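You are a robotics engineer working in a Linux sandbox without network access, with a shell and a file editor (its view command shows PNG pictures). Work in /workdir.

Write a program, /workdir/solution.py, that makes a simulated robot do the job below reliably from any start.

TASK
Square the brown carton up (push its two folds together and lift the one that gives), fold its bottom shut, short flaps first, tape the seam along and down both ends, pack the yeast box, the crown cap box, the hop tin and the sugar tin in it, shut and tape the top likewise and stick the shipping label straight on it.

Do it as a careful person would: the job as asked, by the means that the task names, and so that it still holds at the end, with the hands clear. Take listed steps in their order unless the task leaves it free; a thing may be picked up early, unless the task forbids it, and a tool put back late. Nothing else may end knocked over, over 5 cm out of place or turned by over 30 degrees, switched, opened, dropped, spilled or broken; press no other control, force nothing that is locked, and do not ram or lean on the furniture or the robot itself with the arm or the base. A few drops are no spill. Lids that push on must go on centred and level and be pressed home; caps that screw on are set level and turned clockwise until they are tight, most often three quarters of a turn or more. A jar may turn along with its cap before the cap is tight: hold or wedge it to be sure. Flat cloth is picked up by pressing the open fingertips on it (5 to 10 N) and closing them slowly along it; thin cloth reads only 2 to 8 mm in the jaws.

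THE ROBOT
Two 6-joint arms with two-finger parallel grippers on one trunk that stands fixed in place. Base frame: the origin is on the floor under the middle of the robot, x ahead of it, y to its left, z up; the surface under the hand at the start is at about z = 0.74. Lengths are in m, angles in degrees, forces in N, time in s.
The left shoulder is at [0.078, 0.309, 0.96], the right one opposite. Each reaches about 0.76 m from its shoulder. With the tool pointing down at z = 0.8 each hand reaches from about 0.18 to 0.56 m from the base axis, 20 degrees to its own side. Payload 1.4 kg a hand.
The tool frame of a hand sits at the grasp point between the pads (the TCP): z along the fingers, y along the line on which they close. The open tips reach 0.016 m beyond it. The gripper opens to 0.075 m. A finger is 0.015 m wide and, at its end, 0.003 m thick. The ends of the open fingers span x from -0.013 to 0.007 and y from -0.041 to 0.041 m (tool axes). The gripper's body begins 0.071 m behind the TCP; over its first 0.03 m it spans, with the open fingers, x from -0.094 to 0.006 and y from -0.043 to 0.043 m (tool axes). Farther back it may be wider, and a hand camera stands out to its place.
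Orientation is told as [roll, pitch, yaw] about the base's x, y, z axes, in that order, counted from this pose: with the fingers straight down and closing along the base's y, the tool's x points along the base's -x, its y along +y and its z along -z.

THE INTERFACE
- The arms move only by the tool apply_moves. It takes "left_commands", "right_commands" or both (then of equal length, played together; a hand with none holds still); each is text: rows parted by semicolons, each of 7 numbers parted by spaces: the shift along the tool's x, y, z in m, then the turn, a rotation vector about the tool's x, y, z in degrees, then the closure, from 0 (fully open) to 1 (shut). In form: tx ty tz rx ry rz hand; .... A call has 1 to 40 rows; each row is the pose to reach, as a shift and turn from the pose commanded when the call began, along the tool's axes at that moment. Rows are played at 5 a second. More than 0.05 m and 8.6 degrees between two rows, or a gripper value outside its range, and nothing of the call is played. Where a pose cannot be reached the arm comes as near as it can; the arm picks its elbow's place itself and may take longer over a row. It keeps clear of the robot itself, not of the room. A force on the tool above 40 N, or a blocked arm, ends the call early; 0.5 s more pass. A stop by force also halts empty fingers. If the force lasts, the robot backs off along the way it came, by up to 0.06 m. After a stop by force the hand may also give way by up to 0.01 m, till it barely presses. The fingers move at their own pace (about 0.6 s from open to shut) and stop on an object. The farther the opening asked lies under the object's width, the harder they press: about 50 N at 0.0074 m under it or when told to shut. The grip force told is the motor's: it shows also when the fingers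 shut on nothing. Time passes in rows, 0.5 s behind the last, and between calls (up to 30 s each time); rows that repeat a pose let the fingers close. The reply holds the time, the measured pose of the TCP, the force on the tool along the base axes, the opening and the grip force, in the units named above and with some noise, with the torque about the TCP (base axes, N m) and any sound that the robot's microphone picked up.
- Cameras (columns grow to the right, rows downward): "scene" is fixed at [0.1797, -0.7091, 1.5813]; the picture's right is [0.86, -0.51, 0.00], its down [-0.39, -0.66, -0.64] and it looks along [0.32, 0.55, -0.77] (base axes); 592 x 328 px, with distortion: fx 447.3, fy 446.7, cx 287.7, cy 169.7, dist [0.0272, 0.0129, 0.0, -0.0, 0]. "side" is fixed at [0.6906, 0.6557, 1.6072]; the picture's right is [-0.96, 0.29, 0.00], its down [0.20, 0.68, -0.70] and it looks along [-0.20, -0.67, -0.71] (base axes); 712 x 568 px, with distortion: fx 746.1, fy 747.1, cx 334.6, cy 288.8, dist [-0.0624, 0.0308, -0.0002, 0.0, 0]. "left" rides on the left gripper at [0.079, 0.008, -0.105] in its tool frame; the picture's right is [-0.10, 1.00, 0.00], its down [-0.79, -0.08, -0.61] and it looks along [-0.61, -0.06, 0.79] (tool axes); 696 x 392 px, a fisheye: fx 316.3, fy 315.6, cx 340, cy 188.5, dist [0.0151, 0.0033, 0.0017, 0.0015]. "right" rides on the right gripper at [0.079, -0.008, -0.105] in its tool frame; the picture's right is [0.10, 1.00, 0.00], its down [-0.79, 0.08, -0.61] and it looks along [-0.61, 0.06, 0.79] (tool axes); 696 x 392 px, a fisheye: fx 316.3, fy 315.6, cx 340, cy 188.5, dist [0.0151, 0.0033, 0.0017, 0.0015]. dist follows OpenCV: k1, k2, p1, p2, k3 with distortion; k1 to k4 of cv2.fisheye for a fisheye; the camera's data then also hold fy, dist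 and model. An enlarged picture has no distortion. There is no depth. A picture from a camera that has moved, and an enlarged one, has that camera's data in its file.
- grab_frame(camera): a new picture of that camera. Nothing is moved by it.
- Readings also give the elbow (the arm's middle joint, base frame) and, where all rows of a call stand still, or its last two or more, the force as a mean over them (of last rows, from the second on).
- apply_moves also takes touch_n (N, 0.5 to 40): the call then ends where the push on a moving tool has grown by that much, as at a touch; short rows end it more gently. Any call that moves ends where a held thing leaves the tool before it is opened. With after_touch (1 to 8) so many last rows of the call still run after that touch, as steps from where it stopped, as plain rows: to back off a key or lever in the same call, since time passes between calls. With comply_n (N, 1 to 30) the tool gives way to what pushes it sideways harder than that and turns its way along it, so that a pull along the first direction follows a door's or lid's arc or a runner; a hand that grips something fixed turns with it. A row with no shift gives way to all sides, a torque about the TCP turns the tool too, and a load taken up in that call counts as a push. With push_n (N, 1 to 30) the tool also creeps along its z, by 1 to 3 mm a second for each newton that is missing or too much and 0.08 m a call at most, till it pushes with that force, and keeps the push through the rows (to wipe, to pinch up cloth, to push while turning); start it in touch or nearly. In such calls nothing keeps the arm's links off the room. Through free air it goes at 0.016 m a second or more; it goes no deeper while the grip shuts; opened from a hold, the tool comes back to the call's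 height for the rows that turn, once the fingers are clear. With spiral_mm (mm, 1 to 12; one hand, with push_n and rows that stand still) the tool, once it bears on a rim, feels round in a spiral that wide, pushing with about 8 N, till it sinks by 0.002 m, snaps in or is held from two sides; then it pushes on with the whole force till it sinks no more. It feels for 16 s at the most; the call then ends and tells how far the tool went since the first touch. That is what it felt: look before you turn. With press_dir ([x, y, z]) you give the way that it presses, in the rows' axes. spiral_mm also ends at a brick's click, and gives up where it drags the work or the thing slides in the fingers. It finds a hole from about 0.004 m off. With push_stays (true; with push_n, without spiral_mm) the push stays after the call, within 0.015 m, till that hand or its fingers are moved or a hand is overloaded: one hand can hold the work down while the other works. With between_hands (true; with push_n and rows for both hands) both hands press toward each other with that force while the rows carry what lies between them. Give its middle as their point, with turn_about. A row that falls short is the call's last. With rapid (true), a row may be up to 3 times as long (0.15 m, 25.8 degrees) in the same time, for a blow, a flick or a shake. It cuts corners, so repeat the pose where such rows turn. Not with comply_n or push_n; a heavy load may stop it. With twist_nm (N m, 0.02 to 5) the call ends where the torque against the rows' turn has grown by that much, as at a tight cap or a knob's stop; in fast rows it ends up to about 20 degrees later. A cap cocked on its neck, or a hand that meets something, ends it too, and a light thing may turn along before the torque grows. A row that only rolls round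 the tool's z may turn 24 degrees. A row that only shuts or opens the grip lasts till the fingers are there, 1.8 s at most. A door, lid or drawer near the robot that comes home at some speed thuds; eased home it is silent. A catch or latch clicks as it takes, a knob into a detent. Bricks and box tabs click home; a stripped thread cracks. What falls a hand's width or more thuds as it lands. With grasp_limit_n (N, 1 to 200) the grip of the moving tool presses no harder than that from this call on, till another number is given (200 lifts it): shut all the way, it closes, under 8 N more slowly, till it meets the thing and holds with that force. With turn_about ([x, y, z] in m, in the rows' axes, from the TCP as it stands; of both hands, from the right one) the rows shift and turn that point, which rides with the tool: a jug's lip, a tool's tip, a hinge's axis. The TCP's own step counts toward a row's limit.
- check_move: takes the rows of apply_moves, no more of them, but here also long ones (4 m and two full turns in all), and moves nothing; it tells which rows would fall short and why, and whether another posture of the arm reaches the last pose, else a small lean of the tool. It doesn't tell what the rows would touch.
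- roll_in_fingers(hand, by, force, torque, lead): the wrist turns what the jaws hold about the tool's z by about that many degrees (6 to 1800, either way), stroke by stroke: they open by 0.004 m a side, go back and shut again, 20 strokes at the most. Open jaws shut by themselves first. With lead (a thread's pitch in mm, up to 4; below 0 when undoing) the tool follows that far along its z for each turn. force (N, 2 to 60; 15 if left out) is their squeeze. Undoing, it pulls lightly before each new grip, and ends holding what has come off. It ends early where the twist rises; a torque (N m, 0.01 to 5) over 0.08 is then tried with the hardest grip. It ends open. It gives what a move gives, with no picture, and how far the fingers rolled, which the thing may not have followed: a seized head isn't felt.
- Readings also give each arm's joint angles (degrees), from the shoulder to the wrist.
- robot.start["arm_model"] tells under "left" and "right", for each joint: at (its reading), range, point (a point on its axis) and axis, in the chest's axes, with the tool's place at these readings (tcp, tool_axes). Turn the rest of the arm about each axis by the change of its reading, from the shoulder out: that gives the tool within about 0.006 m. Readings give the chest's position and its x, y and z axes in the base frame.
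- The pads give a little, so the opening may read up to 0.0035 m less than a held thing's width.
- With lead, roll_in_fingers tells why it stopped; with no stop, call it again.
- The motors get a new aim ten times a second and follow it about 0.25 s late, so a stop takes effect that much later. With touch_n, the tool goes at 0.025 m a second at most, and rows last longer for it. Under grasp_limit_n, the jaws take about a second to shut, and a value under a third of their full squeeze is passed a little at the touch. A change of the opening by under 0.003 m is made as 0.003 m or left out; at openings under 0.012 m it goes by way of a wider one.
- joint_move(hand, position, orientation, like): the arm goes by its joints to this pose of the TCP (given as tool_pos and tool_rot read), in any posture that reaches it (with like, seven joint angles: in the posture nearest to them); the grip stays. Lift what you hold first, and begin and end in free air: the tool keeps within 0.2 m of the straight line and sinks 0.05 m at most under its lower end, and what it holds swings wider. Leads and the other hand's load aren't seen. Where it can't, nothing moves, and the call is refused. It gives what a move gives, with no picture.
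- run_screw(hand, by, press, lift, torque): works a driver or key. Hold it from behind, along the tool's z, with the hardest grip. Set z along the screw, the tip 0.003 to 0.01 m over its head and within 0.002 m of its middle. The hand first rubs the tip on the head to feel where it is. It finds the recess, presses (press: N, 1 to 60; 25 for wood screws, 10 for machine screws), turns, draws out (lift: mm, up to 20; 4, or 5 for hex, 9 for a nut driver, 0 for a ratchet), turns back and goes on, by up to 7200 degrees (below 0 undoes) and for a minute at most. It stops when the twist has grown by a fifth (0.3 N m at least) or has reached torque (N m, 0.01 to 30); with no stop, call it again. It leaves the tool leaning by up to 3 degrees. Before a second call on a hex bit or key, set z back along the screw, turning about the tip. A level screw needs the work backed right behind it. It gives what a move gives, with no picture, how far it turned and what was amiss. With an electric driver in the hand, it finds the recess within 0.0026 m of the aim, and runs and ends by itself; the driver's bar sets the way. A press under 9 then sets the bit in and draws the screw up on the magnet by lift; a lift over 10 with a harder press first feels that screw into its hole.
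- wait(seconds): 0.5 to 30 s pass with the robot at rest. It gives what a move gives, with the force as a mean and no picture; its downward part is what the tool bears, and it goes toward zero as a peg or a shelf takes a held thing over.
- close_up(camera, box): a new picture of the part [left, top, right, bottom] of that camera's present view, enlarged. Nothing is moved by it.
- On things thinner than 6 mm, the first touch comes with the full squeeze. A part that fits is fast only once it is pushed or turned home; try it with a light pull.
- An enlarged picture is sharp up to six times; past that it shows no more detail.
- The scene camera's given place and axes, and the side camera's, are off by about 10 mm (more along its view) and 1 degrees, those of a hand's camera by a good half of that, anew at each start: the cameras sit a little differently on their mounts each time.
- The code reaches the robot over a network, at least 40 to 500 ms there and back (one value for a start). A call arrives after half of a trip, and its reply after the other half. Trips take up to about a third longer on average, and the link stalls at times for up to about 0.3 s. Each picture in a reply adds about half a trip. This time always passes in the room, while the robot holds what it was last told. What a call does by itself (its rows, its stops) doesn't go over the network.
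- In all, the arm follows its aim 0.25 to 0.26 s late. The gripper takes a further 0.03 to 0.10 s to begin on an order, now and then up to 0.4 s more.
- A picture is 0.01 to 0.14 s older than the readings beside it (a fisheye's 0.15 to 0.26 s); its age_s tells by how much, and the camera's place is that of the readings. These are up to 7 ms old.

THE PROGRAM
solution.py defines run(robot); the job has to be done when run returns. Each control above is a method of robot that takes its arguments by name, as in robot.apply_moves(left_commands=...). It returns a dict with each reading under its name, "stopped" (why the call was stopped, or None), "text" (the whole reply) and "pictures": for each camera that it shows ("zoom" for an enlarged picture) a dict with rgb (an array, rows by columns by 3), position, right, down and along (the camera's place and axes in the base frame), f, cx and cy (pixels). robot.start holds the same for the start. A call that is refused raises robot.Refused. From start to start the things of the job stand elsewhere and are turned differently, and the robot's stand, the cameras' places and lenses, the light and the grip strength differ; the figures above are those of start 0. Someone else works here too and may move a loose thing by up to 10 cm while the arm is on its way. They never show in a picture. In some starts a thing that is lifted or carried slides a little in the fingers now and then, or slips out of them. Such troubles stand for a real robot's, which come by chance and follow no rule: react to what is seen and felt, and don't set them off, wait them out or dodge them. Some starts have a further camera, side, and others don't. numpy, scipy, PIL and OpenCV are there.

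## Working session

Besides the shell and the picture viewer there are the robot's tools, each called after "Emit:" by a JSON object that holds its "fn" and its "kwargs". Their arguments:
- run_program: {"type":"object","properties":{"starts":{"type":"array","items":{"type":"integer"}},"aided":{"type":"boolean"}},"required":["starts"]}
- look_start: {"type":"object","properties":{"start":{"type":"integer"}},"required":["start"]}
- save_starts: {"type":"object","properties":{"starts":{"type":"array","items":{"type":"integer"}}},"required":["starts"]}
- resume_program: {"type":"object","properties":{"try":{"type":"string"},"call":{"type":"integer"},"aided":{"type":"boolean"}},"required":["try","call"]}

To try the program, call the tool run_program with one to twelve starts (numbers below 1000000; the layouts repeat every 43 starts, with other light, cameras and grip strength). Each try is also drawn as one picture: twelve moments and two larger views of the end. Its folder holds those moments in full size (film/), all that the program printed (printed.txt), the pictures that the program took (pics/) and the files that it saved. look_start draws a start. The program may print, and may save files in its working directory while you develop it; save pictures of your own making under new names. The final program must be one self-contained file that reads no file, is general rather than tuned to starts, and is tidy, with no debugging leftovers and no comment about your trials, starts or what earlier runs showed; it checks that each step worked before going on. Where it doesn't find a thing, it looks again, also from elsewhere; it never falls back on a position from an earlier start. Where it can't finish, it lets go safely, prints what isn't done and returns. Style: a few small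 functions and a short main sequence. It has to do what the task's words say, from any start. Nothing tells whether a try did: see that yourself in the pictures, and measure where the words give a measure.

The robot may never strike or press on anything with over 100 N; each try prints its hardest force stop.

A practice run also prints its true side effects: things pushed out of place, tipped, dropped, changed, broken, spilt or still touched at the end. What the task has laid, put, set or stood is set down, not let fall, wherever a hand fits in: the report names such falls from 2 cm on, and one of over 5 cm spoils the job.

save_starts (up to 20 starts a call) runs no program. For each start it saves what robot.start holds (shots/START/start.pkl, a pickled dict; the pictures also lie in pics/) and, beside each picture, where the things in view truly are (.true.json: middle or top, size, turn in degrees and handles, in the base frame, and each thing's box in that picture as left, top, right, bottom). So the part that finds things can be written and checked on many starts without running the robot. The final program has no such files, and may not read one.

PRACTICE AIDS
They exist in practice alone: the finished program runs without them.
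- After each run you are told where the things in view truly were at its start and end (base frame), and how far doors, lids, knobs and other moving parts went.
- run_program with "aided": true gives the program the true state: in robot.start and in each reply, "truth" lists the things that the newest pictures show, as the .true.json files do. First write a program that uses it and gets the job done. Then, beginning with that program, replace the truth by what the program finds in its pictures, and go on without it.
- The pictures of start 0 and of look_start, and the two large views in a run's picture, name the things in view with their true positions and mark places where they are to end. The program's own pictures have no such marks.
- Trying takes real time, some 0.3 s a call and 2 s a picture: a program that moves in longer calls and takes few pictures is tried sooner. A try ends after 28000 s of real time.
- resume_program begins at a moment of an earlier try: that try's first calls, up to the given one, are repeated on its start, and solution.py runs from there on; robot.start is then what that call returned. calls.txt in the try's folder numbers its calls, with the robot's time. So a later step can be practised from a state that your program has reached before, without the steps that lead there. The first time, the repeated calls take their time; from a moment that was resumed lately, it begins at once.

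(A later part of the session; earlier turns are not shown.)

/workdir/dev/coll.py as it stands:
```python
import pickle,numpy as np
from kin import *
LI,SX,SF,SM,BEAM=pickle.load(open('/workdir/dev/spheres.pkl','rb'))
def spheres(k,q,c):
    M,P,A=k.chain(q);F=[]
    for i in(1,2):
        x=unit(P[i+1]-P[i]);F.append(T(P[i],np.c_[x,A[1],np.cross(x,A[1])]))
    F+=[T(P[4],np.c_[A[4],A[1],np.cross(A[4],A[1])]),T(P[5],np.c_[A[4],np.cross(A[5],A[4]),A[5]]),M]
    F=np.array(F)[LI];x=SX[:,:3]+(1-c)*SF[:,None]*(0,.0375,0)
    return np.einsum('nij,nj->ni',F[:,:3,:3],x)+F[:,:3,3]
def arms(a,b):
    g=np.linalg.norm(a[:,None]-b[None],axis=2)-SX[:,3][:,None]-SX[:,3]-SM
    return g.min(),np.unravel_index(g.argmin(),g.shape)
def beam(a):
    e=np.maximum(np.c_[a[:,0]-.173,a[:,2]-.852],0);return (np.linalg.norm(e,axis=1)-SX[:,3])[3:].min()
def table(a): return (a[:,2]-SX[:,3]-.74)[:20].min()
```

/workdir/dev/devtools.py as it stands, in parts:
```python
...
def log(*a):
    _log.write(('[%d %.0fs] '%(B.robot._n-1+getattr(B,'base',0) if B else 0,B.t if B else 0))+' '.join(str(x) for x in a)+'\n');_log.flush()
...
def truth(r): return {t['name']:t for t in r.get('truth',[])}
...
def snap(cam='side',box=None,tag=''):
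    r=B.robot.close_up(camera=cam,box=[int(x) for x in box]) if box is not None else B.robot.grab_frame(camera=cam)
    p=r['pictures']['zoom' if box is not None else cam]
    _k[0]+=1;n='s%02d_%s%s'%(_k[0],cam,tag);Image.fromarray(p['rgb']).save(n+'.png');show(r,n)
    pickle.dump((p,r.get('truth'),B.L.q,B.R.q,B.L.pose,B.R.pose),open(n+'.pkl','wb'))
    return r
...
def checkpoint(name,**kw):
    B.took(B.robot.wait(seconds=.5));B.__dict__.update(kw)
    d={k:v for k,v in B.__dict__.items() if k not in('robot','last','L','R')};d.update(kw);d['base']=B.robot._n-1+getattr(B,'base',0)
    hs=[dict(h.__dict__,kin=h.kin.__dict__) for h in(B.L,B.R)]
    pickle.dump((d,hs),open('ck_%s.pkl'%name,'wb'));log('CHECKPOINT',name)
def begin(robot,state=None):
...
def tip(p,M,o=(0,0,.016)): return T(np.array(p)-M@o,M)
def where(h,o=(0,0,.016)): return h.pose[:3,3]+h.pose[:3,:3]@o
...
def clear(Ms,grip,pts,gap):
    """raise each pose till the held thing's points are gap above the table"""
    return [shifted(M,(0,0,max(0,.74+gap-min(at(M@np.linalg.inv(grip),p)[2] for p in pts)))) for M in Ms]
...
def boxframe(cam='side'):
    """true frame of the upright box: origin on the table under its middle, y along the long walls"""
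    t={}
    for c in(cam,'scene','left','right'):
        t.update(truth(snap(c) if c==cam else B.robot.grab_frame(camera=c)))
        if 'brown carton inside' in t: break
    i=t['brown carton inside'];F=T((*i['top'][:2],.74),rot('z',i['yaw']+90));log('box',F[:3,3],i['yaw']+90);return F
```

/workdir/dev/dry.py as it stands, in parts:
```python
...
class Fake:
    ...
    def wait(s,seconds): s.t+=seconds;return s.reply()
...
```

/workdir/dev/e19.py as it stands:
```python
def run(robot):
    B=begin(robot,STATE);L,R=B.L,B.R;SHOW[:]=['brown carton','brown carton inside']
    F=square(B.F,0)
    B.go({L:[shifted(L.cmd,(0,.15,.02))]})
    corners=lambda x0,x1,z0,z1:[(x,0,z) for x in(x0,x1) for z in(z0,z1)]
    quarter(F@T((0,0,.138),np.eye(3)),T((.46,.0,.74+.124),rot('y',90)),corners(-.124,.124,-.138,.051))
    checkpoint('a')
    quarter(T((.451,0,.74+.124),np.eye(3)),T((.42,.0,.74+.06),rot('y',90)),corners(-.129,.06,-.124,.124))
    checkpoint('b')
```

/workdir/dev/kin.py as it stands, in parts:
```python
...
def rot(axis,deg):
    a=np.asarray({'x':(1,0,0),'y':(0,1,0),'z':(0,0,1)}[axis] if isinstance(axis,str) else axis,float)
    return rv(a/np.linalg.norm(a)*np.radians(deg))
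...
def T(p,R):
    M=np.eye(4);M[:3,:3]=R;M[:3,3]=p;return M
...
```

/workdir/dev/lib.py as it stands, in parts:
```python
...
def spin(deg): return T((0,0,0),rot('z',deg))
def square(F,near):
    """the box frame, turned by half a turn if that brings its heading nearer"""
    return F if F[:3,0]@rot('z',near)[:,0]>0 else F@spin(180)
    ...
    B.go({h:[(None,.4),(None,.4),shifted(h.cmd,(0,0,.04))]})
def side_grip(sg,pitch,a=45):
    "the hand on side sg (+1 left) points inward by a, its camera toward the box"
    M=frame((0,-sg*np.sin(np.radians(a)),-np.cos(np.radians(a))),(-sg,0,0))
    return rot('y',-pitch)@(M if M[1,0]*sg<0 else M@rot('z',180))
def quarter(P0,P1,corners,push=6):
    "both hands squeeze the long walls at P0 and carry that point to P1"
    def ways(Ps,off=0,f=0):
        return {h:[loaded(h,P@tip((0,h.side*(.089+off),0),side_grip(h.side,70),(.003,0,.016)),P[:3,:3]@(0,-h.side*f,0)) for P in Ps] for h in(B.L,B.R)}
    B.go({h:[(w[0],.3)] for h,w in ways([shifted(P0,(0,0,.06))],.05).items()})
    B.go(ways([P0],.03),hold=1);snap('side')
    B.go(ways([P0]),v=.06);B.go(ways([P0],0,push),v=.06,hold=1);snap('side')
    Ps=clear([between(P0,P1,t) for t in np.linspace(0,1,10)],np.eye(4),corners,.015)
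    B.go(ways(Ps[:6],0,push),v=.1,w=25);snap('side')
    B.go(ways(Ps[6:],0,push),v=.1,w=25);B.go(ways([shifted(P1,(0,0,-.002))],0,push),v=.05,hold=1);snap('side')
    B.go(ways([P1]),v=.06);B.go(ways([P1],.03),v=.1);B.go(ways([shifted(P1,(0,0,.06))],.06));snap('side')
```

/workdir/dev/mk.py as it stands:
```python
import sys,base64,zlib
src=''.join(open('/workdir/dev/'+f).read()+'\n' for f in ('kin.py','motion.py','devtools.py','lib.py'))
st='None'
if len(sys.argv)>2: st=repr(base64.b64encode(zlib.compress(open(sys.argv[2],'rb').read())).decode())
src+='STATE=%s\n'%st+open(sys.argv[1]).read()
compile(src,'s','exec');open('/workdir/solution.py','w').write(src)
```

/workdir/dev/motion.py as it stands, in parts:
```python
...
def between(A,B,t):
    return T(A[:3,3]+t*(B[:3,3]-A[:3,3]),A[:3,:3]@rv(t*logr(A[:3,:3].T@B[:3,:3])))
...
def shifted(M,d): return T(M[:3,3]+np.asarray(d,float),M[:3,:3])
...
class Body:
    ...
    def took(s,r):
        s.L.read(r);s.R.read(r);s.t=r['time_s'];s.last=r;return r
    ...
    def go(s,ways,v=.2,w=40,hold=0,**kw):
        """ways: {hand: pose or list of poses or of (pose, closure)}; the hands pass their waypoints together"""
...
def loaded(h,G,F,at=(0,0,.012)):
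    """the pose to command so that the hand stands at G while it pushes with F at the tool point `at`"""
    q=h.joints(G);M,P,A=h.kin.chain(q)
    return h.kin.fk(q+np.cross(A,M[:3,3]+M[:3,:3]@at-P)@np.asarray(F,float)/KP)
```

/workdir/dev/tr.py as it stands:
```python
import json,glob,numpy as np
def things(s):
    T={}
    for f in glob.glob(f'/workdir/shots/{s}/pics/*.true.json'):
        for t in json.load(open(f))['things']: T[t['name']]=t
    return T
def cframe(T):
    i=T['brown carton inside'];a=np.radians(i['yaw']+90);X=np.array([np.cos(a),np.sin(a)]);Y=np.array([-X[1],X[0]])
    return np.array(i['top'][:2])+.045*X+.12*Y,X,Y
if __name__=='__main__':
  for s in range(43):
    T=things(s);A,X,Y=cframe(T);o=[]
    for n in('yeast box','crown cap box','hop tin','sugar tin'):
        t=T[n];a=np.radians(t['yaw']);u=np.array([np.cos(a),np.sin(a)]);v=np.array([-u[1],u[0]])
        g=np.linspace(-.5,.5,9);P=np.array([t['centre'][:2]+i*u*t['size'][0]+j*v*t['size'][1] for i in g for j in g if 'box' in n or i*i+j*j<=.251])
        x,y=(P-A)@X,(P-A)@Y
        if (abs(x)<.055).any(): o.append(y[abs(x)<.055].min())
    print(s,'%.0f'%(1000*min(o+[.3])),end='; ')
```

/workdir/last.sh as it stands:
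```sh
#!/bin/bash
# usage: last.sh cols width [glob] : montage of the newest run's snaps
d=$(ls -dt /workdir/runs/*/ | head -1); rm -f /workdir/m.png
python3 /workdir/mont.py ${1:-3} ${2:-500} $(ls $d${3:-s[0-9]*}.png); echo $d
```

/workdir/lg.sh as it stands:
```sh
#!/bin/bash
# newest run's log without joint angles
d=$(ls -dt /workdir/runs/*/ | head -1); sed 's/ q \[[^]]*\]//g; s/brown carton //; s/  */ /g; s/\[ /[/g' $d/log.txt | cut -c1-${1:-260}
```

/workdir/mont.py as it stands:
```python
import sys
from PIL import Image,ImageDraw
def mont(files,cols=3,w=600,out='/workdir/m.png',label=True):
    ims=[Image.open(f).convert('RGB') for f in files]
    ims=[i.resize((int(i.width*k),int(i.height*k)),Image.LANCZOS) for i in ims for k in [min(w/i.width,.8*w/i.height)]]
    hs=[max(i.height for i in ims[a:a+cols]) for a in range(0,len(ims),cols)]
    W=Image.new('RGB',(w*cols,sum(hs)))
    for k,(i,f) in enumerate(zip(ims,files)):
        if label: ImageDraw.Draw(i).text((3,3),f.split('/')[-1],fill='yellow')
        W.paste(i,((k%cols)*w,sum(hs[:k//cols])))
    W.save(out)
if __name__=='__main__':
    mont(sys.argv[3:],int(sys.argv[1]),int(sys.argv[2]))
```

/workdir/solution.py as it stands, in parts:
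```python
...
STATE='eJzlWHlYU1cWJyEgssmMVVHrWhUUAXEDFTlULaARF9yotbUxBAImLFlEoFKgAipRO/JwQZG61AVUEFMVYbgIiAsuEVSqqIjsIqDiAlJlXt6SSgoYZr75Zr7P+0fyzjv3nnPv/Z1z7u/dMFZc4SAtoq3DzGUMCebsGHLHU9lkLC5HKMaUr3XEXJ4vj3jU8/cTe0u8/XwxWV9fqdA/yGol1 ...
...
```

View /workdir/m.png

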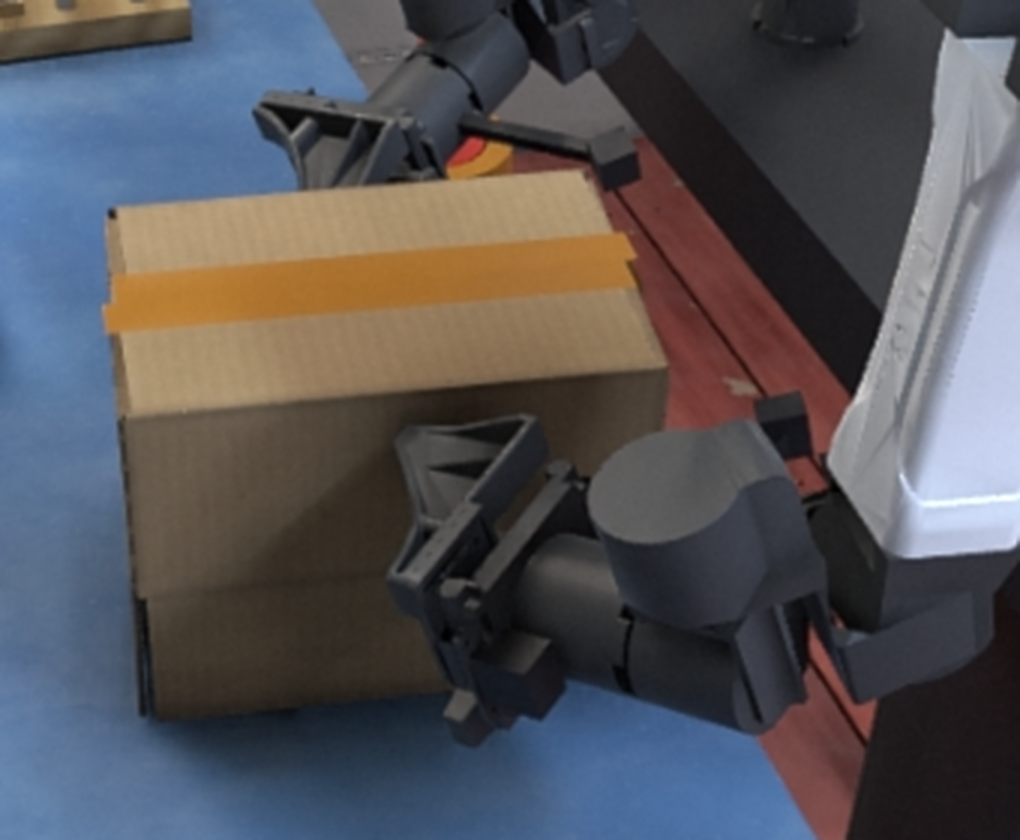

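```bash
cd /workdir/dev; cat > e20.py <<'E'
def run(robot):
    B=begin(robot,STATE);L,R=B.L,B.R;SHOW[:]=['brown carton inside']
    B.go({L:[shifted(L.cmd,(0,.15,.02))]})
    for a,cam,push in((45,0,6),(45,0,12),(55,0,6),(65,0,6),(65,0,10),(65,180,6),(55,180,6)):
        P=square(boxframe()@spin(90),0)@T((0,0,.138),np.eye(3))
        def ways(Ps,off=0,f=0):
            return {h:[(loaded(h,P@tip((0,h.side*(.089+off),0),side_grip(h.side,60,a)@rot('z',cam),(.003 if cam==0 else -.008,0,.016)),P[:3,:3]@(0,-h.side*f,0)),.3) for P in Ps] for h in(B.L,B.R)}
        B.go(ways([P],.07));B.go(ways([P],.02));B.go(ways([P]),v=.06);B.go(ways([P],0,push),v=.06,hold=1)
        B.go(ways([shifted(P,(0,0,.025))],0,push),v=.08,hold=3);log('TEST',a,cam,push);snap('side')
        B.go(ways([P],0,push),v=.06);B.go(ways([P],.07))
E
python3 mk.py e20.py ../runs/041_start12/ck_b.pkl && python3 dry.py 12 .436 .022 82
```

```text
dry ok: 65 calls, 71 s
```

Emit:
{"fn": "resume_program", "kwargs": {"try": "041_start12", "call": 195, "aided": true}}

```text
start 12: the program ran to its end; ended at 527 s after 64 calls; force stops 0; side effects: none; picture: runs/043_start12/film.png
truly, at the start (base frame, m): brown carton middle [0.48, 0.075, 0.742], turned -90.0 degrees; yeast box middle [0.378, 0.305, 0.755], turned -171.0 degrees; brown carton inside top [0.435, 0.075, 0.828], turned -90.0 degrees; crown cap box middle [0.385, 0.469, 0.76], turned -155.0 degrees; hop tin middle [0.682, 0.282, 0.76], turned -85.0 degrees; sugar tin middle [0.568, 0.294, 0.759], turned 86.0 degrees; shipping label middle [0.665, -0.28, 0.815], turned -90.0 degrees; brown carton back bottom flap middle [0.386, -0.095, 0.752], turned to 0.0 degrees (shut 90.0, open 0.0); brown carton right bottom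 flap middle [0.39, -0.13, 0.745], turned to -0.0 degrees (shut 90.0, open 0.0); brown carton front bottom flap middle [0.386, 0.075, 0.742], turned to 0.0 degrees (shut 90.0, open 0.0); brown carton left bottom flap middle [0.39, 0.11, 0.749], turned to 0.0 degrees (shut 90.0, open 0.0); brown carton back wall middle [0.48, -0.095, 0.752], turned to 178.0 degrees (shut 90.0, open 0.0); brown carton left wall middle [0.48, 0.11, 0.749], turned to 2.0 degrees (shut 90.0, open 0.0); brown carton right wall middle [0.48, -0.13, 0.745], turned to 2.0 degrees (shut 90.0, open 0.0); brown carton back top flap middle [0.574, -0.095, 0.752], turned to 0.0 degrees (shut 90.0, open 0.0); brown carton left top flap middle [0.57, 0.11, 0.749], turned to 0.0 degrees (shut 90.0, open 0.0)
truly, at the end (base frame, m): brown carton middle [0.447, -0.064, 0.876], turned 11.0 degrees; yeast box middle [0.378, 0.305, 0.755], turned -171.0 degrees; brown carton inside top [0.431, 0.021, 0.921], turned 11.0 degrees; crown cap box middle [0.385, 0.469, 0.76], turned -155.0 degrees; hop tin middle [0.682, 0.282, 0.76], turned -85.0 degrees; sugar tin middle [0.568, 0.294, 0.759], turned 86.0 degrees; shipping label middle [0.665, -0.28, 0.815], turned -90.0 degrees; brown carton back wall middle [0.421, 0.108, 0.876], turned to 92.3 degrees (shut 90.0, open 0.0); brown carton front top flap middle [0.447, -0.063, 0.783], turned to 0.8 degrees (shut 90.0, open 0.0); brown carton back top flap middle [0.421, 0.105, 0.783], turned to 4.2 degrees (shut 90.0, open 0.0); brown carton back bottom flap middle [0.429, 0.065, 0.927], turned to 90.0 degrees (shut 90.0, open 0.0); brown carton front bottom flap middle [0.439, -0.022, 0.927], turned to 90.1 degrees (shut 90.0, open 0.0); brown carton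 left bottom flap middle [0.357, 0.005, 0.923], turned to 90.7 degrees (shut 90.0, open 0.0); brown carton right bottom flap middle [0.511, 0.038, 0.922], turned to 91.6 degrees (shut 90.0, open 0.0); brown carton left wall middle [0.314, -0.001, 0.876], turned to 87.7 degrees (shut 90.0, open 0.0); brown carton right wall middle [0.554, 0.045, 0.876], turned to 87.7 degrees (shut 90.0, open 0.0)
truly, parts that move: brown carton back bottom flap turns from 90 (shut) to 0 (open) degrees: 0 at the start, 0 to 90.3 on the way, 90 at the end; brown carton right bottom flap turns from 90 (shut) to 0 (open) degrees: -0 at the start, -0 to 91.9 on the way, 91.6 at the end; brown carton front bottom flap turns from 90 (shut) to 0 (open) degrees: 0 at the start, 0 to 90.2 on the way, 90.1 at the end; brown carton left bottom flap turns from 90 (shut) to 0 (open) degrees: 0 at the start, 0 to 91.1 on the way, 90.7 at the end; brown carton back wall turns from 90 (shut) to 0 (open) degrees: 178 at the start, 92.2 to 178 on the way, 92.3 at the end; brown carton left wall turns from 90 (shut) to 0 (open) degrees: 2 at the start, 2 to 87.8 on the way, 87.7 at the end; brown carton right wall turns from 90 (shut) to 0 (open) degrees: 2 at the start, 2 to 87.8 on the way, 87.7 at the end; brown carton back top flap turns from 90 (shut) to 0 (open) degrees: 0 at the start, 0 to 4.2 on the way, 4.2 at the end
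```

```bash
cd /workdir; ./lg.sh 300 | grep -B1 -A1 TEST | sed 's/bbf.*inside//; s/tNone.*//' | cut -c1-200
```

```text
[202 456s] play 5 l [0.44 0.125 0.905] err [10. 14. -6.] 4.1deg F [1. 5. -1.7] gap 0.0531 r [0.415 -0.079 0.907] err [8. -16. -10.] 4.5deg F [0.1 -4.3 -4. ] gap 0.0528
[202 456s] TEST 45 0 6
[203 456s] s02_side  [0.435, 0.023, 0.921] y-5.0 
--
[211 467s] play 5 l [0.432 0.122 0.906] err [20. 24. -9.] 7.9deg F [0.7 10.2 -2.1] gap 0.0531 r [0.419 -0.08 0.907] err [19. -30. -16.] 9.1deg F [0.8 -9.8 -2.6] gap 0.0528
[211 467s] TEST 45 0 12
[212 467s] s04_side  [0.43, 0.02, 0.924] y-1.0 
--
[220 477s] play 5 l [0.422 0.123 0.902] err [5. 10. -7.] 3.2deg F [1.1 5. -3.8] gap 0.0528 r [0.424 -0.085 0.904] err [11. -14. -7.] 4.2deg F [2.2 -5.3 -3.1] gap 0.0528
[220 477s] TEST 55 0 6
[221 477s] s06_side  [0.44, 0.018, 0.931] y8.0 
--
[229 487s] play 5 l [0.42 0.124 0.902] err [5. 10. -5.] 2.0deg F [0.8 5.3 -3.2] gap 0.0531 r [0.438 -0.085 0.902] err [10. -12. -6.] 3.2deg F [3.5 -5.1 -3.2] gap 0.0528
[229 487s] TEST 65 0 6
[230 487s] s08_side  [0.434, 0.021, 0.94] y5.0 
--
[238 498s] play 5 l [0.412 0.121 0.904] err [5. 12. -5.] 2.9deg F [-0.9 7.7 -3.3] gap 0.0531 r [0.443 -0.084 0.9 ] err [19. -20. -8.] 6.0deg F [4.4 -8. -3. ] gap 0.0528
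[238 498s] TEST 65 0 10
[239 498s] s10_side  [0.433, 0.019, 0.939] y9.0 
--
[247 513s] play 5 l [0.408 0.123 0.9 ] err [2. 12. -11.] 3.9deg F [-1.5 4.5 -3.7] gap 0.0531 r [0.439 -0.082 0.897] err [9. -15. -11.] 4.5deg F [1. -3.6 -3.7] gap 0.0528
[247 513s] TEST 65 180 6
[248 513s] s12_side  [0.425, 0.021, 0.939] y8.0 
--
[256 523s] play 5 l [0.404 0.123 0.899] err [1. 15. -17.] 4.9deg F [-0.3 4. -3.5] gap 0.0531 r [0.434 -0.081 0.899] err [9. -16. -12.] 4.7deg F [0.5 -3.9 -3.2] gap 0.0528
[256 523s] TEST 55 180 6
[257 523s] s14_side  [0.428, 0.021, 0.934] y11.0 
```

```bash
cd /workdir/dev; sed -i 's/def side_grip(sg,pitch,a=45)/def side_grip(sg,pitch,a=68)/; s/side_grip(h.side,70),(.003,0,.016)/side_grip(h.side,65),(0,0,.016)/; s/def quarter(P0,P1,corners,push=6)/def quarter(P0,P1,corners,push=8)/' lib.py; sed -i 's/T((.42,.0,.74+.06)/T((.42,.0,.74+.07)/; s/corners(-.129,.06,/corners(-.119,.07,/; s/T((.451,0/T((.441,0/' e19.py;  python3 mk.py e19.py ../runs/041_start12/ck_b.pkl && python3 dry.py 12
```

```text
call 27 NEAR {'left table': (0.011, 9), 'right table': (0.01, 9)}
call 28 NEAR {'left table': (-0.006, 2), 'right table': (-0.007, 2)}
call 30 NEAR {'left table': (-0.006, 1), 'right table': (-0.007, 1)}
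call 31 NEAR {'left table': (-0.006, 1), 'right table': (-0.007, 1)}
dry ok: 34 calls, 39 s
```

Emit:
{"fn": "resume_program", "kwargs": {"try": "041_start12", "call": 195, "aided": true}}

```text
start 12: the program ran to its end; ended at 492 s after 33 calls; force stops 0; side effects: none; picture: runs/044_start12/film.png
truly, at the start (base frame, m): brown carton middle [0.48, 0.075, 0.742], turned -90.0 degrees; yeast box middle [0.378, 0.305, 0.755], turned -171.0 degrees; brown carton inside top [0.435, 0.075, 0.828], turned -90.0 degrees; crown cap box middle [0.385, 0.469, 0.76], turned -155.0 degrees; hop tin middle [0.682, 0.282, 0.76], turned -85.0 degrees; sugar tin middle [0.568, 0.294, 0.759], turned 86.0 degrees; shipping label middle [0.665, -0.28, 0.815], turned -90.0 degrees; brown carton back bottom flap middle [0.386, -0.095, 0.752], turned to 0.0 degrees (shut 90.0, open 0.0); brown carton right bottom flap middle [0.39, -0.13, 0.745], turned to -0.0 degrees (shut 90.0, open 0.0); brown carton front bottom flap middle [0.386, 0.075, 0.742], turned to 0.0 degrees (shut 90.0, open 0.0); brown carton left bottom flap middle [0.39, 0.11, 0.749], turned to 0.0 degrees (shut 90.0, open 0.0); brown carton back wall middle [0.48, -0.095, 0.752], turned to 178.0 degrees (shut 90.0, open 0.0); brown carton left wall middle [0.48, 0.11, 0.749], turned to 2.0 degrees (shut 90.0, open 0.0); brown carton right wall middle [0.48, -0.13, 0.745], turned to 2.0 degrees (shut 90.0, open 0.0); brown carton back top flap middle [0.574, -0.095, 0.752], turned to 0.0 degrees (shut 90.0, open 0.0); brown carton left top flap middle [0.57, 0.11, 0.749], turned to 0.0 degrees (shut 90.0, open 0.0)
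truly, at the end (base frame, m): brown carton middle [0.266, -0.055, 0.876], turned -30.0 degrees; yeast box middle [0.378, 0.305, 0.755], turned -171.0 degrees; brown carton inside top [0.309, 0.02, 0.921], turned -30.0 degrees; crown cap box middle [0.385, 0.469, 0.76], turned -155.0 degrees; hop tin middle [0.682, 0.282, 0.76], turned -85.0 degrees; sugar tin middle [0.568, 0.294, 0.759], turned 86.0 degrees; shipping label middle [0.665, -0.28, 0.815], turned -90.0 degrees; brown carton back wall middle [0.358, 0.092, 0.876], turned to 92.3 degrees (shut 90.0, open 0.0); brown carton right wall middle [0.417, -0.042, 0.876], turned to 87.7 degrees (shut 90.0, open 0.0); brown carton back top flap middle [0.356, 0.089, 0.783], turned to 4.6 degrees (shut 90.0, open 0.0); brown carton right top flap middle [0.417, -0.042, 0.786], turned to 0.7 degrees (shut 90.0, open 0.0); brown carton back bottom flap middle [0.336, 0.055, 0.927], turned to 90.1 degrees (shut 90.0, open 0.0); brown carton right bottom flap middle [0.381, -0.019, 0.923], turned to 90.8 degrees (shut 90.0, open 0.0); brown carton front bottom flap middle [0.287, -0.017, 0.927], turned to 90.1 degrees (shut 90.0, open 0.0); brown carton front top flap middle [0.266, -0.055, 0.783], turned to 0.7 degrees (shut 90.0, open 0.0); brown carton left bottom flap middle [0.243, 0.057, 0.923], turned to 90.1 degrees (shut 90.0, open 0.0)
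truly, parts that move: brown carton back bottom flap turns from 90 (shut) to 0 (open) degrees: 0 at the start, 0 to 90.3 on the way, 90.1 at the end; brown carton right bottom flap turns from 90 (shut) to 0 (open) degrees: -0 at the start, -0 to 91.9 on the way, 90.8 at the end; brown carton front bottom flap turns from 90 (shut) to 0 (open) degrees: 0 at the start, 0 to 90.2 on the way, 90.1 at the end; brown carton left bottom flap turns from 90 (shut) to 0 (open) degrees: 0 at the start, 0 to 91.1 on the way, 90.1 at the end; brown carton back wall turns from 90 (shut) to 0 (open) degrees: 178 at the start, 92.2 to 178 on the way, 92.3 at the end; brown carton left wall turns from 90 (shut) to 0 (open) degrees: 2 at the start, 2 to 87.8 on the way, 87.8 at the end; brown carton right wall turns from 90 (shut) to 0 (open) degrees: 2 at the start, 2 to 87.8 on the way, 87.7 at the end; brown carton back top flap turns from 90 (shut) to 0 (open) degrees: 0 at the start, 0 to 6.8 on the way, 4.6 at the end
```

```bash
cd /workdir; ./lg.sh 300 | sed 's/bbf [0-9.]*; //; s/tNone.*//; s/gap [0-9.]*//g' | cut -c1-200; ./last.sh 4 400
```

```text
[195 445s] RESUMED [0. 0. 0.1] 0.075 [-0.3 -0.2 0. ] 0.0528
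[196 447s] play 4 l [0.297 0.224 1.003] err [2. -1. 0.] 0.2deg F [0.2 -2.3 -2.2] 
[197 451s] play 16 l [0.452 0.176 0.942] err [0. 1. 1.] 0.5deg F [-4.4 -0.6 1.3]  r [0.41 -0.131 0.942] err [0. -2. 1.] 0.4deg F [-3.9 -1.2 4.3] 
[198 452s] play 3 l [0.45 0.156 0.883] err [0. 1. 2.] 0.4deg F [-0.9 0.4 1.1]  r [0.413 -0.111 0.883] err [1. -2. 2.] 0.3deg F [-1.2 -0.6 1.6] 
[199 452s] s01_side [0.424, -0.064, 0.876] y-8.0 t90; brown carton inside [0.436, 0.022, 0.921] y-8.0 
[200 454s] play 3 l [0.446 0.129 0.883] err [0. 3. 2.] 0.4deg F [1. 2.5 -0.1]  r [0.417 -0.083 0.882] err [1. -4. 1.] 0.3deg F [-1.6 -3. 1.7] 
[201 456s] play 3 l [0.444 0.127 0.884] err [10. 17. 3.] 3.0deg F [1.5 8.8 1.9]  r [0.417 -0.082 0.882] err [8. -15. -3.] 3.0deg F [-1.7 -8.4 1.7] 
[202 456s] s02_side [0.427, -0.062, 0.876] y-7.0 t90; brown carton inside [0.437, 0.024, 0.921] y-7.0 
[203 460s] play 16 l [0.449 0.106 0.95 ] err [3. 8. 5.] 1.4deg F [-1. 4.1 3.1]  r [0.437 -0.087 0.943] err [3. -8. -8.] 2.1deg F [-1.6 -3.6 0.4] 
[204 460s] s03_side [0.311, -0.06, 0.876] y-3.0 t90; brown carton inside [0.316, 0.027, 0.921] y-3.0 
[205 464s] play 12 l [0.471 0.098 0.93 ] err [15. 10. 42.] 7.6deg F [-4.1 4.3 8.1]  r [0.457 -0.093 0.887] err [1. -6. -2.] 1.1deg F [-4.5 -1.6 1.1] 
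[206 465s] play 3 l [0.475 0.098 0.93 ] err [19. 10. 58.] 10.7deg F [1. 5.4 10.9]  r [0.458 -0.093 0.871] err [1. -6. -1.] 1.0deg F [-1.1 -3.9 0.9] 
[207 465s] s04_side [0.327, -0.07, 0.886] y-2.0 t90; brown carton inside [0.334, 0.017, 0.931] y-2.0 
[208 467s] play 2 l [0.477 0.102 0.929] err [14. -3. 59.] 10.9deg F [-0.1 -0.2 11. ]  r [0.462 -0.103 0.869] err [-1. 1. -1.] 0.1deg F [-2.5 0.6 1.2] 
[209 468s] play 2 l [0.481 0.134 0.926] err [18. 0. 56.] 10.6deg F [-3. -1.9 10.8]  r [0.463 -0.134 0.87 ] err [0. 0. 0.] 0.5deg F [-8.1 3.5 2.3] 
[210 469s] play 2 l [0.462 0.162 0.927] err [-1. -3. -3.] 1.6deg F [-2.3 -0.7 -1.2]  r [0.463 -0.164 0.927] err [0. -1. -3.] 0.6deg F [1.1 -0.2 -3.3] 
[211 469s] s05_side [0.285, -0.028, 0.876] y-13.0 t90; brown carton inside [0.305, 0.057, 0.921] y-13.0 
[212 471s] CHECKPOINT a
[213 474s] play 12 l [0.438 0.156 0.928] err [2. 1. 1.] 0.6deg F [0.2 0.4 1.6]  r [0.437 -0.155 0.929] err [1. -2. 2.] 0.7deg F [3.8 -0.4 -1.5] 
[214 475s] play 3 l [0.434 0.136 0.867] err [-2. 1. 0.] 0.1deg F [0. 2.2 4. ]  r [0.434 -0.136 0.869] err [-2. -3. 2.] 0.3deg F [0.1 -1.7 2.6] 
[215 475s] s06_side [0.285, -0.029, 0.876] y-13.0 t90; brown carton inside [0.304, 0.056, 0.921] y-13.0 
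[216 477s] play 3 l [0.439 0.107 0.869] err [2. 3. 2.] 1.1deg F [0.5 1.2 1.9]  r [0.435 -0.105 0.869] err [-1. -2. 2.] 0.3deg F [0.8 -0.8 -0.4] 
[217 478s] play 3 l [0.432 0.093 0.87 ] err [6. 3. 1.] 1.7deg F [-0.2 1.1 1. ]  r [0.427 -0.091 0.87 ] err [0. -3. 1.] 0.3deg F [-0.5 -0.5 0.9] 
[218 478s] s07_side [0.271, -0.048, 0.876] y-25.0 t90; brown carton inside [0.307, 0.031, 0.921] y-25.0 
[219 482s] play 11 l [0.421 0.091 0.899] err [1. 1. 1.] 0.8deg F [-2. -0.8 0.7]  r [0.423 -0.092 0.897] err [3. -3. -1.] 1.5deg F [-4.9 1.6 2. ] 
[220 482s] s08_side [0.266, -0.055, 0.876] y-29.0 t90; brown carton inside [0.308, 0.021, 0.921] y-29.0 
[221 485s] play 9 l [0.418 0.092 0.834] err [0. 1. 0.] 0.8deg F [-3.1 -0.4 2.9]  r [0.425 -0.093 0.846] err [8. -3. 12.] 3.0deg F [-0.5 0.5 2.4] 
[222 486s] play 3 l [0.418 0.092 0.821] err [1. 1. 3.] 0.4deg F [-1.4 -0.4 3. ]  r [0.425 -0.094 0.828] err [7. -4. 10.] 2.5deg F [0.3 -0.7 2. ] 
[223 486s] s09_side [0.266, -0.055, 0.876] y-30.0 t90; brown carton inside [0.309, 0.02, 0.921] y-30.0 
[224 488s] play 2 l [0.424 0.103 0.821] err [1. -2. 5.] 1.0deg F [-1.9 -2.2 0.8]  r [0.425 -0.101 0.825] err [2. 3. 9.] 2.4deg F [-2.6 3. 3.1] 
[225 489s] play 2 l [0.423 0.133 0.82 ] err [0. -2. 4.] 0.9deg F [-4. -2.5 3. ]  r [0.424 -0.132 0.823] err [1. 2. 7.] 1.7deg F [-5.6 3.8 4.7] 
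[226 490s] play 2 l [0.423 0.163 0.874] err [0. -1. -2.] 0.4deg F [4.4 1.1 -3.2]  r [0.422 -0.165 0.874] err [-1. -2. -2.] 0.5deg F [-4.1 2.3 -0.2] 
[227 490s] s10_side [0.266, -0.055, 0.876] y-30.0 t90; brown carton inside [0.309, 0.02, 0.921] y-30.0 
[228 492s] CHECKPOINT b
/workdir/runs/044_start12/
```

View /workdir/m.png

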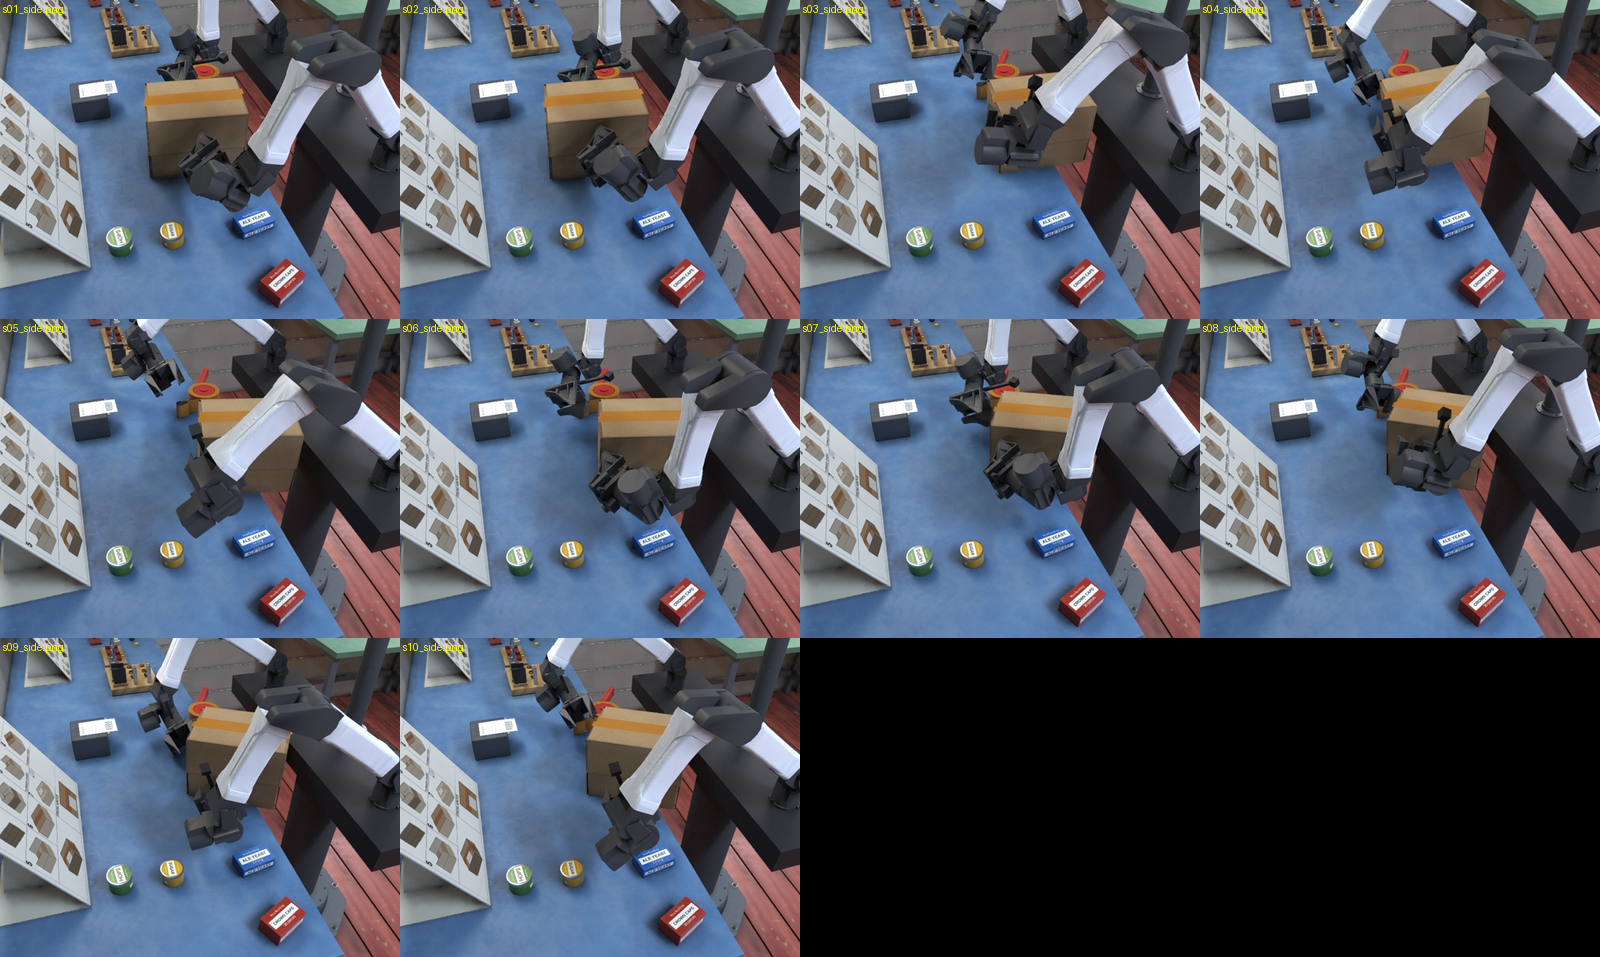

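```bash
cd /workdir/dev; cat > e21.py <<'E'
def run(robot):
    B=begin(robot,STATE);L,R=B.L,B.R;SHOW[:]=['brown carton inside','brown carton']
    B.go({L:[shifted(L.cmd,(0,.15,.02))]})
    a=68;push=12;shut={L:.15,R:1}
    P0=square(B.F,0)@T((0,0,.138),np.eye(3));P1=T((.46,.0,.74+.124),rot('y',90))
    def ways(Ps,off=0,f=0):
        return {h:[(loaded(h,P@tip((0,h.side*(.089+off),0),side_grip(h.side,65,a),(0,0,.016)),P[:3,:3]@(0,-h.side*f,0)),shut[h]) for P in Ps] for h in(B.L,B.R)}
    B.go(ways([P0],.07));B.go(ways([P0],.02));B.go(ways([P0]),v=.06);B.go(ways([P0],0,push),v=.06,hold=1)
    Ps=clear([between(P0,P1,t) for t in np.linspace(0,1,7)],np.eye(4),[(x,0,z) for x in(-.124,.124) for z in(-.138,.051)],.015)
    def rel():
        t=truth(snap('side'));w=[np.array(t['brown carton %s wall'%n]['centre']) for n in('back','left','right') if 'brown carton %s wall'%n in t];c=np.array(t['brown carton']['centre'])
        log('  rel front wall to R tip',(c-where(R))*1000,'apart',np.linalg.norm(where(L)-where(R)),w)
    rel();B.go(ways(Ps[:1],0,push),v=.1,hold=1);rel();B.took(robot.wait(seconds=4));rel()
    for P in Ps[1:]: B.go(ways([P],0,push),v=.1,w=25,hold=1);rel()
    B.go(ways([P1],0,push),v=.05,hold=1);rel()
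    B.go(ways([P1]),v=.06);B.go(ways([P1],.05),v=.1);rel()
    checkpoint('a')
E
python3 mk.py e21.py ../runs/041_start12/ck_b.pkl
```

```text
(no output)
```

Emit:
{"fn": "resume_program", "kwargs": {"try": "041_start12", "call": 195, "aided": true}}

```text
start 12: the program ran to its end; ended at 482 s after 28 calls; force stops 0; side effects: none; picture: runs/045_start12/film.png
truly, at the start (base frame, m): brown carton middle [0.48, 0.075, 0.742], turned -90.0 degrees; yeast box middle [0.378, 0.305, 0.755], turned -171.0 degrees; brown carton inside top [0.435, 0.075, 0.828], turned -90.0 degrees; crown cap box middle [0.385, 0.469, 0.76], turned -155.0 degrees; hop tin middle [0.682, 0.282, 0.76], turned -85.0 degrees; sugar tin middle [0.568, 0.294, 0.759], turned 86.0 degrees; shipping label middle [0.665, -0.28, 0.815], turned -90.0 degrees; brown carton back bottom flap middle [0.386, -0.095, 0.752], turned to 0.0 degrees (shut 90.0, open 0.0); brown carton right bottom flap middle [0.39, -0.13, 0.745], turned to -0.0 degrees (shut 90.0, open 0.0); brown carton front bottom flap middle [0.386, 0.075, 0.742], turned to 0.0 degrees (shut 90.0, open 0.0); brown carton left bottom flap middle [0.39, 0.11, 0.749], turned to 0.0 degrees (shut 90.0, open 0.0); brown carton back wall middle [0.48, -0.095, 0.752], turned to 178.0 degrees (shut 90.0, open 0.0); brown carton left wall middle [0.48, 0.11, 0.749], turned to 2.0 degrees (shut 90.0, open 0.0); brown carton right wall middle [0.48, -0.13, 0.745], turned to 2.0 degrees (shut 90.0, open 0.0); brown carton back top flap middle [0.574, -0.095, 0.752], turned to 0.0 degrees (shut 90.0, open 0.0); brown carton left top flap middle [0.57, 0.11, 0.749], turned to 0.0 degrees (shut 90.0, open 0.0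)
truly, at the end (base frame, m): brown carton middle [0.456, -0.086, 0.863], turned 89.0 degrees; yeast box middle [0.378, 0.305, 0.755], turned -171.0 degrees; brown carton inside top [0.502, 0.0, 0.867], turned 89.0 degrees; crown cap box middle [0.385, 0.469, 0.76], turned -155.0 degrees; hop tin middle [0.682, 0.282, 0.76], turned -85.0 degrees; sugar tin middle [0.568, 0.294, 0.759], turned 86.0 degrees; shipping label middle [0.665, -0.28, 0.815], turned -90.0 degrees; brown carton back wall middle [0.459, 0.088, 0.864], turned to 92.3 degrees (shut 90.0, open 0.0); brown carton front bottom flap middle [0.508, -0.043, 0.865], turned to 90.1 degrees (shut 90.0, open 0.0); brown carton back top flap middle [0.365, 0.087, 0.864], turned to 3.8 degrees (shut 90.0, open 0.0); brown carton front top flap middle [0.363, -0.084, 0.863], turned to 0.7 degrees (shut 90.0, open 0.0); brown carton back bottom flap middle [0.509, 0.044, 0.862], turned to 90.1 degrees (shut 90.0, open 0.0); brown carton left bottom flap middle [0.504, -0.004, 0.942], turned to 89.9 degrees (shut 90.0, open 0.0); brown carton left wall middle [0.458, -0.003, 0.985], turned to 87.7 degrees (shut 90.0, open 0.0); brown carton left top flap middle [0.368, -0.002, 0.985], turned to 0.2 degrees (shut 90.0, open 0.0); red tape gun middle [0.291, -0.371, 0.769], turned 62.0 degrees
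truly, parts that move: brown carton back bottom flap turns from 90 (shut) to 0 (open) degrees: 0 at the start, 0 to 90.3 on the way, 90.1 at the end; brown carton right bottom flap turns from 90 (shut) to 0 (open) degrees: -0 at the start, -0 to 91.9 on the way, 90.4 at the end; brown carton front bottom flap turns from 90 (shut) to 0 (open) degrees: 0 at the start, 0 to 90.2 on the way, 90.1 at the end; brown carton left bottom flap turns from 90 (shut) to 0 (open) degrees: 0 at the start, 0 to 91.1 on the way, 89.9 at the end; brown carton back wall turns from 90 (shut) to 0 (open) degrees: 178 at the start, 92.2 to 178 on the way, 92.3 at the end; brown carton left wall turns from 90 (shut) to 0 (open) degrees: 2 at the start, 2 to 87.8 on the way, 87.7 at the end; brown carton right wall turns from 90 (shut) to 0 (open) degrees: 2 at the start, 2 to 87.8 on the way, 87.7 at the end; brown carton back top flap turns from 90 (shut) to 0 (open) degrees: 0 at the start, 0 to 3.8 on the way, 3.8 at the end
```

```bash
cd /workdir; ./lg.sh 300 | sed 's/bbf [0-9.]*; //; s/tNone.*//; s/gap [0-9.]*//g; s/array//g' | cut -c1-200 | tail -n +6; ./last.sh 4 400
```

```text
[200 455s] play 4 l [0.444 0.127 0.881] err [15. 24. -1.] 4.6deg F [1.9 12.4 0.9]  r [0.417 -0.081 0.883] err [12. -20. -4.] 4.1deg F [-2.4 -12.2 2.2] 
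[201 455s] s01_side [0.427, -0.061, 0.876] y-7.0 t90; brown carton inside [0.438, 0.024, 0.922] y-7.0 
[201 455s] rel front wall to R tip [2.898 5.62 -4.295] apart 0.17957680298270617 [([0.455, 0.11 , 0.878]), ([0.32 , 0.04 , 0.877]), ([0.562, 0.009, 0.877])]
[202 456s] play 2 l [0.441 0.126 0.892] err [12. 23. -5.] 4.4deg F [0.3 10. -1.4]  r [0.421 -0.082 0.891] err [16. -21. -11.] 5.9deg F [3.6 -8.7 -7.5] 
[203 456s] s02_side [0.432, -0.063, 0.883] y-4.0 t88; brown carton inside [0.439, 0.022, 0.93] y-4.0 
[203 456s] rel front wall to R tip [3.306 4.833 -5.005] apart 0.17901172295449774 [([0.452, 0.109, 0.888]), ([0.32 , 0.033, 0.888]), ([0.563, 0.014, 0.884])]
[205 462s] s03_side [0.432, -0.063, 0.883] y-4.0 t88; brown carton inside [0.439, 0.022, 0.93] y-4.0 
[205 462s] rel front wall to R tip [2.746 5.171 -4.48 ] apart 0.17878699298989584 [([0.452, 0.109, 0.889]), ([0.321, 0.032, 0.888]), ([0.564, 0.014, 0.884])]
[206 464s] play 5 l [0.44 0.118 0.926] err [7. 19. 0.] 2.5deg F [-0.1 9.3 -1.2]  r [0.43 -0.087 0.915] err [19. -23. -17.] 8.0deg F [-0.1 -10.3 -2.6] 
[207 464s] s04_side [0.453, -0.068, 0.898] y5.0 t83; brown carton inside [0.459, 0.013, 0.952] y5.0 
[207 464s] rel front wall to R tip [15.738 5.778 -12.711] apart 0.1769969259528426 [([0.449, 0.105, 0.919]), ([0.333, 0.008, 0.936]), ([0.569, 0.029, 0.881])]
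[208 466s] play 5 l [0.444 0.114 0.949] err [7. 18. 6.] 3.2deg F [-0.4 9. -0.5]  r [0.436 -0.091 0.928] err [17. -23. -22.] 8.0deg F [0.6 -9.3 -3.3] 
[209 466s] s05_side [0.456, -0.071, 0.912] y9.0 t80; brown carton inside [0.471, 0.009, 0.966] y9.0 
[209 466s] rel front wall to R tip [14.78 5.861 -9.686] apart 0.17646493829720597 [([0.451, 0.101, 0.94 ]), ([0.345, -0.002, 0.979]), ([0.562, 0.031, 0.872])]
[210 468s] play 5 l [0.449 0.111 0.96 ] err [9. 19. 12.] 3.9deg F [-1.3 7.9 2.7]  r [0.44 -0.093 0.934] err [13. -22. -21.] 7.4deg F [-1.4 -9.2 -2. ] 
[211 468s] s06_side [0.455, -0.072, 0.916] y12.0 t78; brown carton inside [0.482, 0.006, 0.967] y12.0 
[211 468s] rel front wall to R tip [11.733 6.76 -11.205] apart 0.17642146060456584 [([0.454, 0.098, 0.949]), ([0.363, -0.007, 1.01 ]), ([0.546, 0.033, 0.854])]
[212 471s] play 5 l [0.456 0.108 0.954] err [12. 20. 13.] 4.2deg F [-1.2 8.7 2.9]  r [0.444 -0.095 0.925] err [9. -22. -20.] 7.0deg F [-2.5 -9.1 -2.3] 
[213 471s] s07_side [0.452, -0.075, 0.909] y17.0 t78; brown carton inside [0.49, 0.004, 0.951] y17.0 
[213 471s] rel front wall to R tip [6.57 5.894 -8.942] apart 0.17642661158276926 [([0.458, 0.095, 0.94 ]), ([0.387, -0.01 , 1.024]), ([0.522, 0.03 , 0.825])]
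[214 473s] play 5 l [0.462 0.105 0.934] err [13. 22. 14.] 4.4deg F [-1.7 8.2 1.8]  r [0.449 -0.097 0.903] err [5. -21. -21.] 6.3deg F [-3.5 -8. -2.1] 
[215 473s] s08_side [0.451, -0.078, 0.891] y29.0 t79; brown carton inside [0.497, 0.003, 0.921] y29.0 
[215 473s] rel front wall to R tip [3.168 4.981 -4.641] apart 0.1767191055816648 [([0.46 , 0.093, 0.919]), ([0.418, -0.013, 1.019]), ([0.493, 0.029, 0.791])]
[216 475s] play 5 l [0.468 0.102 0.902] err [15. 22. 12.] 4.5deg F [-0.2 8.1 3.3]  r [0.455 -0.102 0.871] err [2. -23. -18.] 4.8deg F [-2.7 -8.5 -0.7] 
[217 475s] s09_side [0.449, -0.082, 0.862] y75.0 t80; btf 3.8; bw 92.3; fbf 90.1; lbf 91.1; lw 87.7; rbf 91.0; rw 87.7
[217 475s] rel front wall to R tip [-2.42 5.262 -3.131] apart 0.17747629525980962 [([0.463, 0.09 , 0.887]), ([0.45 , -0.018, 0.995]), ([0.462, 0.026, 0.755])]
[218 477s] play 3 l [0.467 0.102 0.889] err [14. 22. 15.] 4.5deg F [-0.6 9.5 3.4]  r [0.455 -0.103 0.86 ] err [2. -24. -15.] 4.8deg F [-1.8 -9.5 0.1] 
[219 477s] s10_side [0.453, -0.085, 0.863] y80.0 t84; btf 3.8; bw 92.3; fbf 90.1; lbf 91.1; lw 87.7; rbf 91.0; rw 87.7
[219 477s] rel front wall to R tip [1.454 3.356 9.569] apart 0.17827344512441107 [([0.462, 0.088, 0.874]), ([0.455, -0.01 , 0.99 ]), ([0.459, 0.014, 0.748])]
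[220 479s] play 3 l [0.463 0.105 0.873] err [0. 1. 3.] 0.4deg F [6.1 4. -1.6]  r [0.461 -0.107 0.862] err [-2. -4. -8.] 2.0deg F [-3.8 -0.6 0.6] 
[221 480s] play 3 l [0.463 0.153 0.873] err [0. -1. 3.] 0.3deg F [-3.6 -1. 0.6]  r [0.461 -0.153 0.872] err [-2. 1. 2.] 0.2deg F [-2.4 2.1 1.5] 
[222 480s] s11_side [0.456, -0.086, 0.863] y89.0 t88; brown carton inside [0.502, 0.0, 0.867] y89.0 
[222 480s] rel front wall to R tip [-2.41 51.752 -3.884] apart 0.2762105795569396 [([0.459, 0.088, 0.864]), ([0.458, -0.003, 0.985]), ([0.458, 0.006, 0.742])]
[223 482s] CHECKPOINT a
/workdir/runs/045_start12/
```

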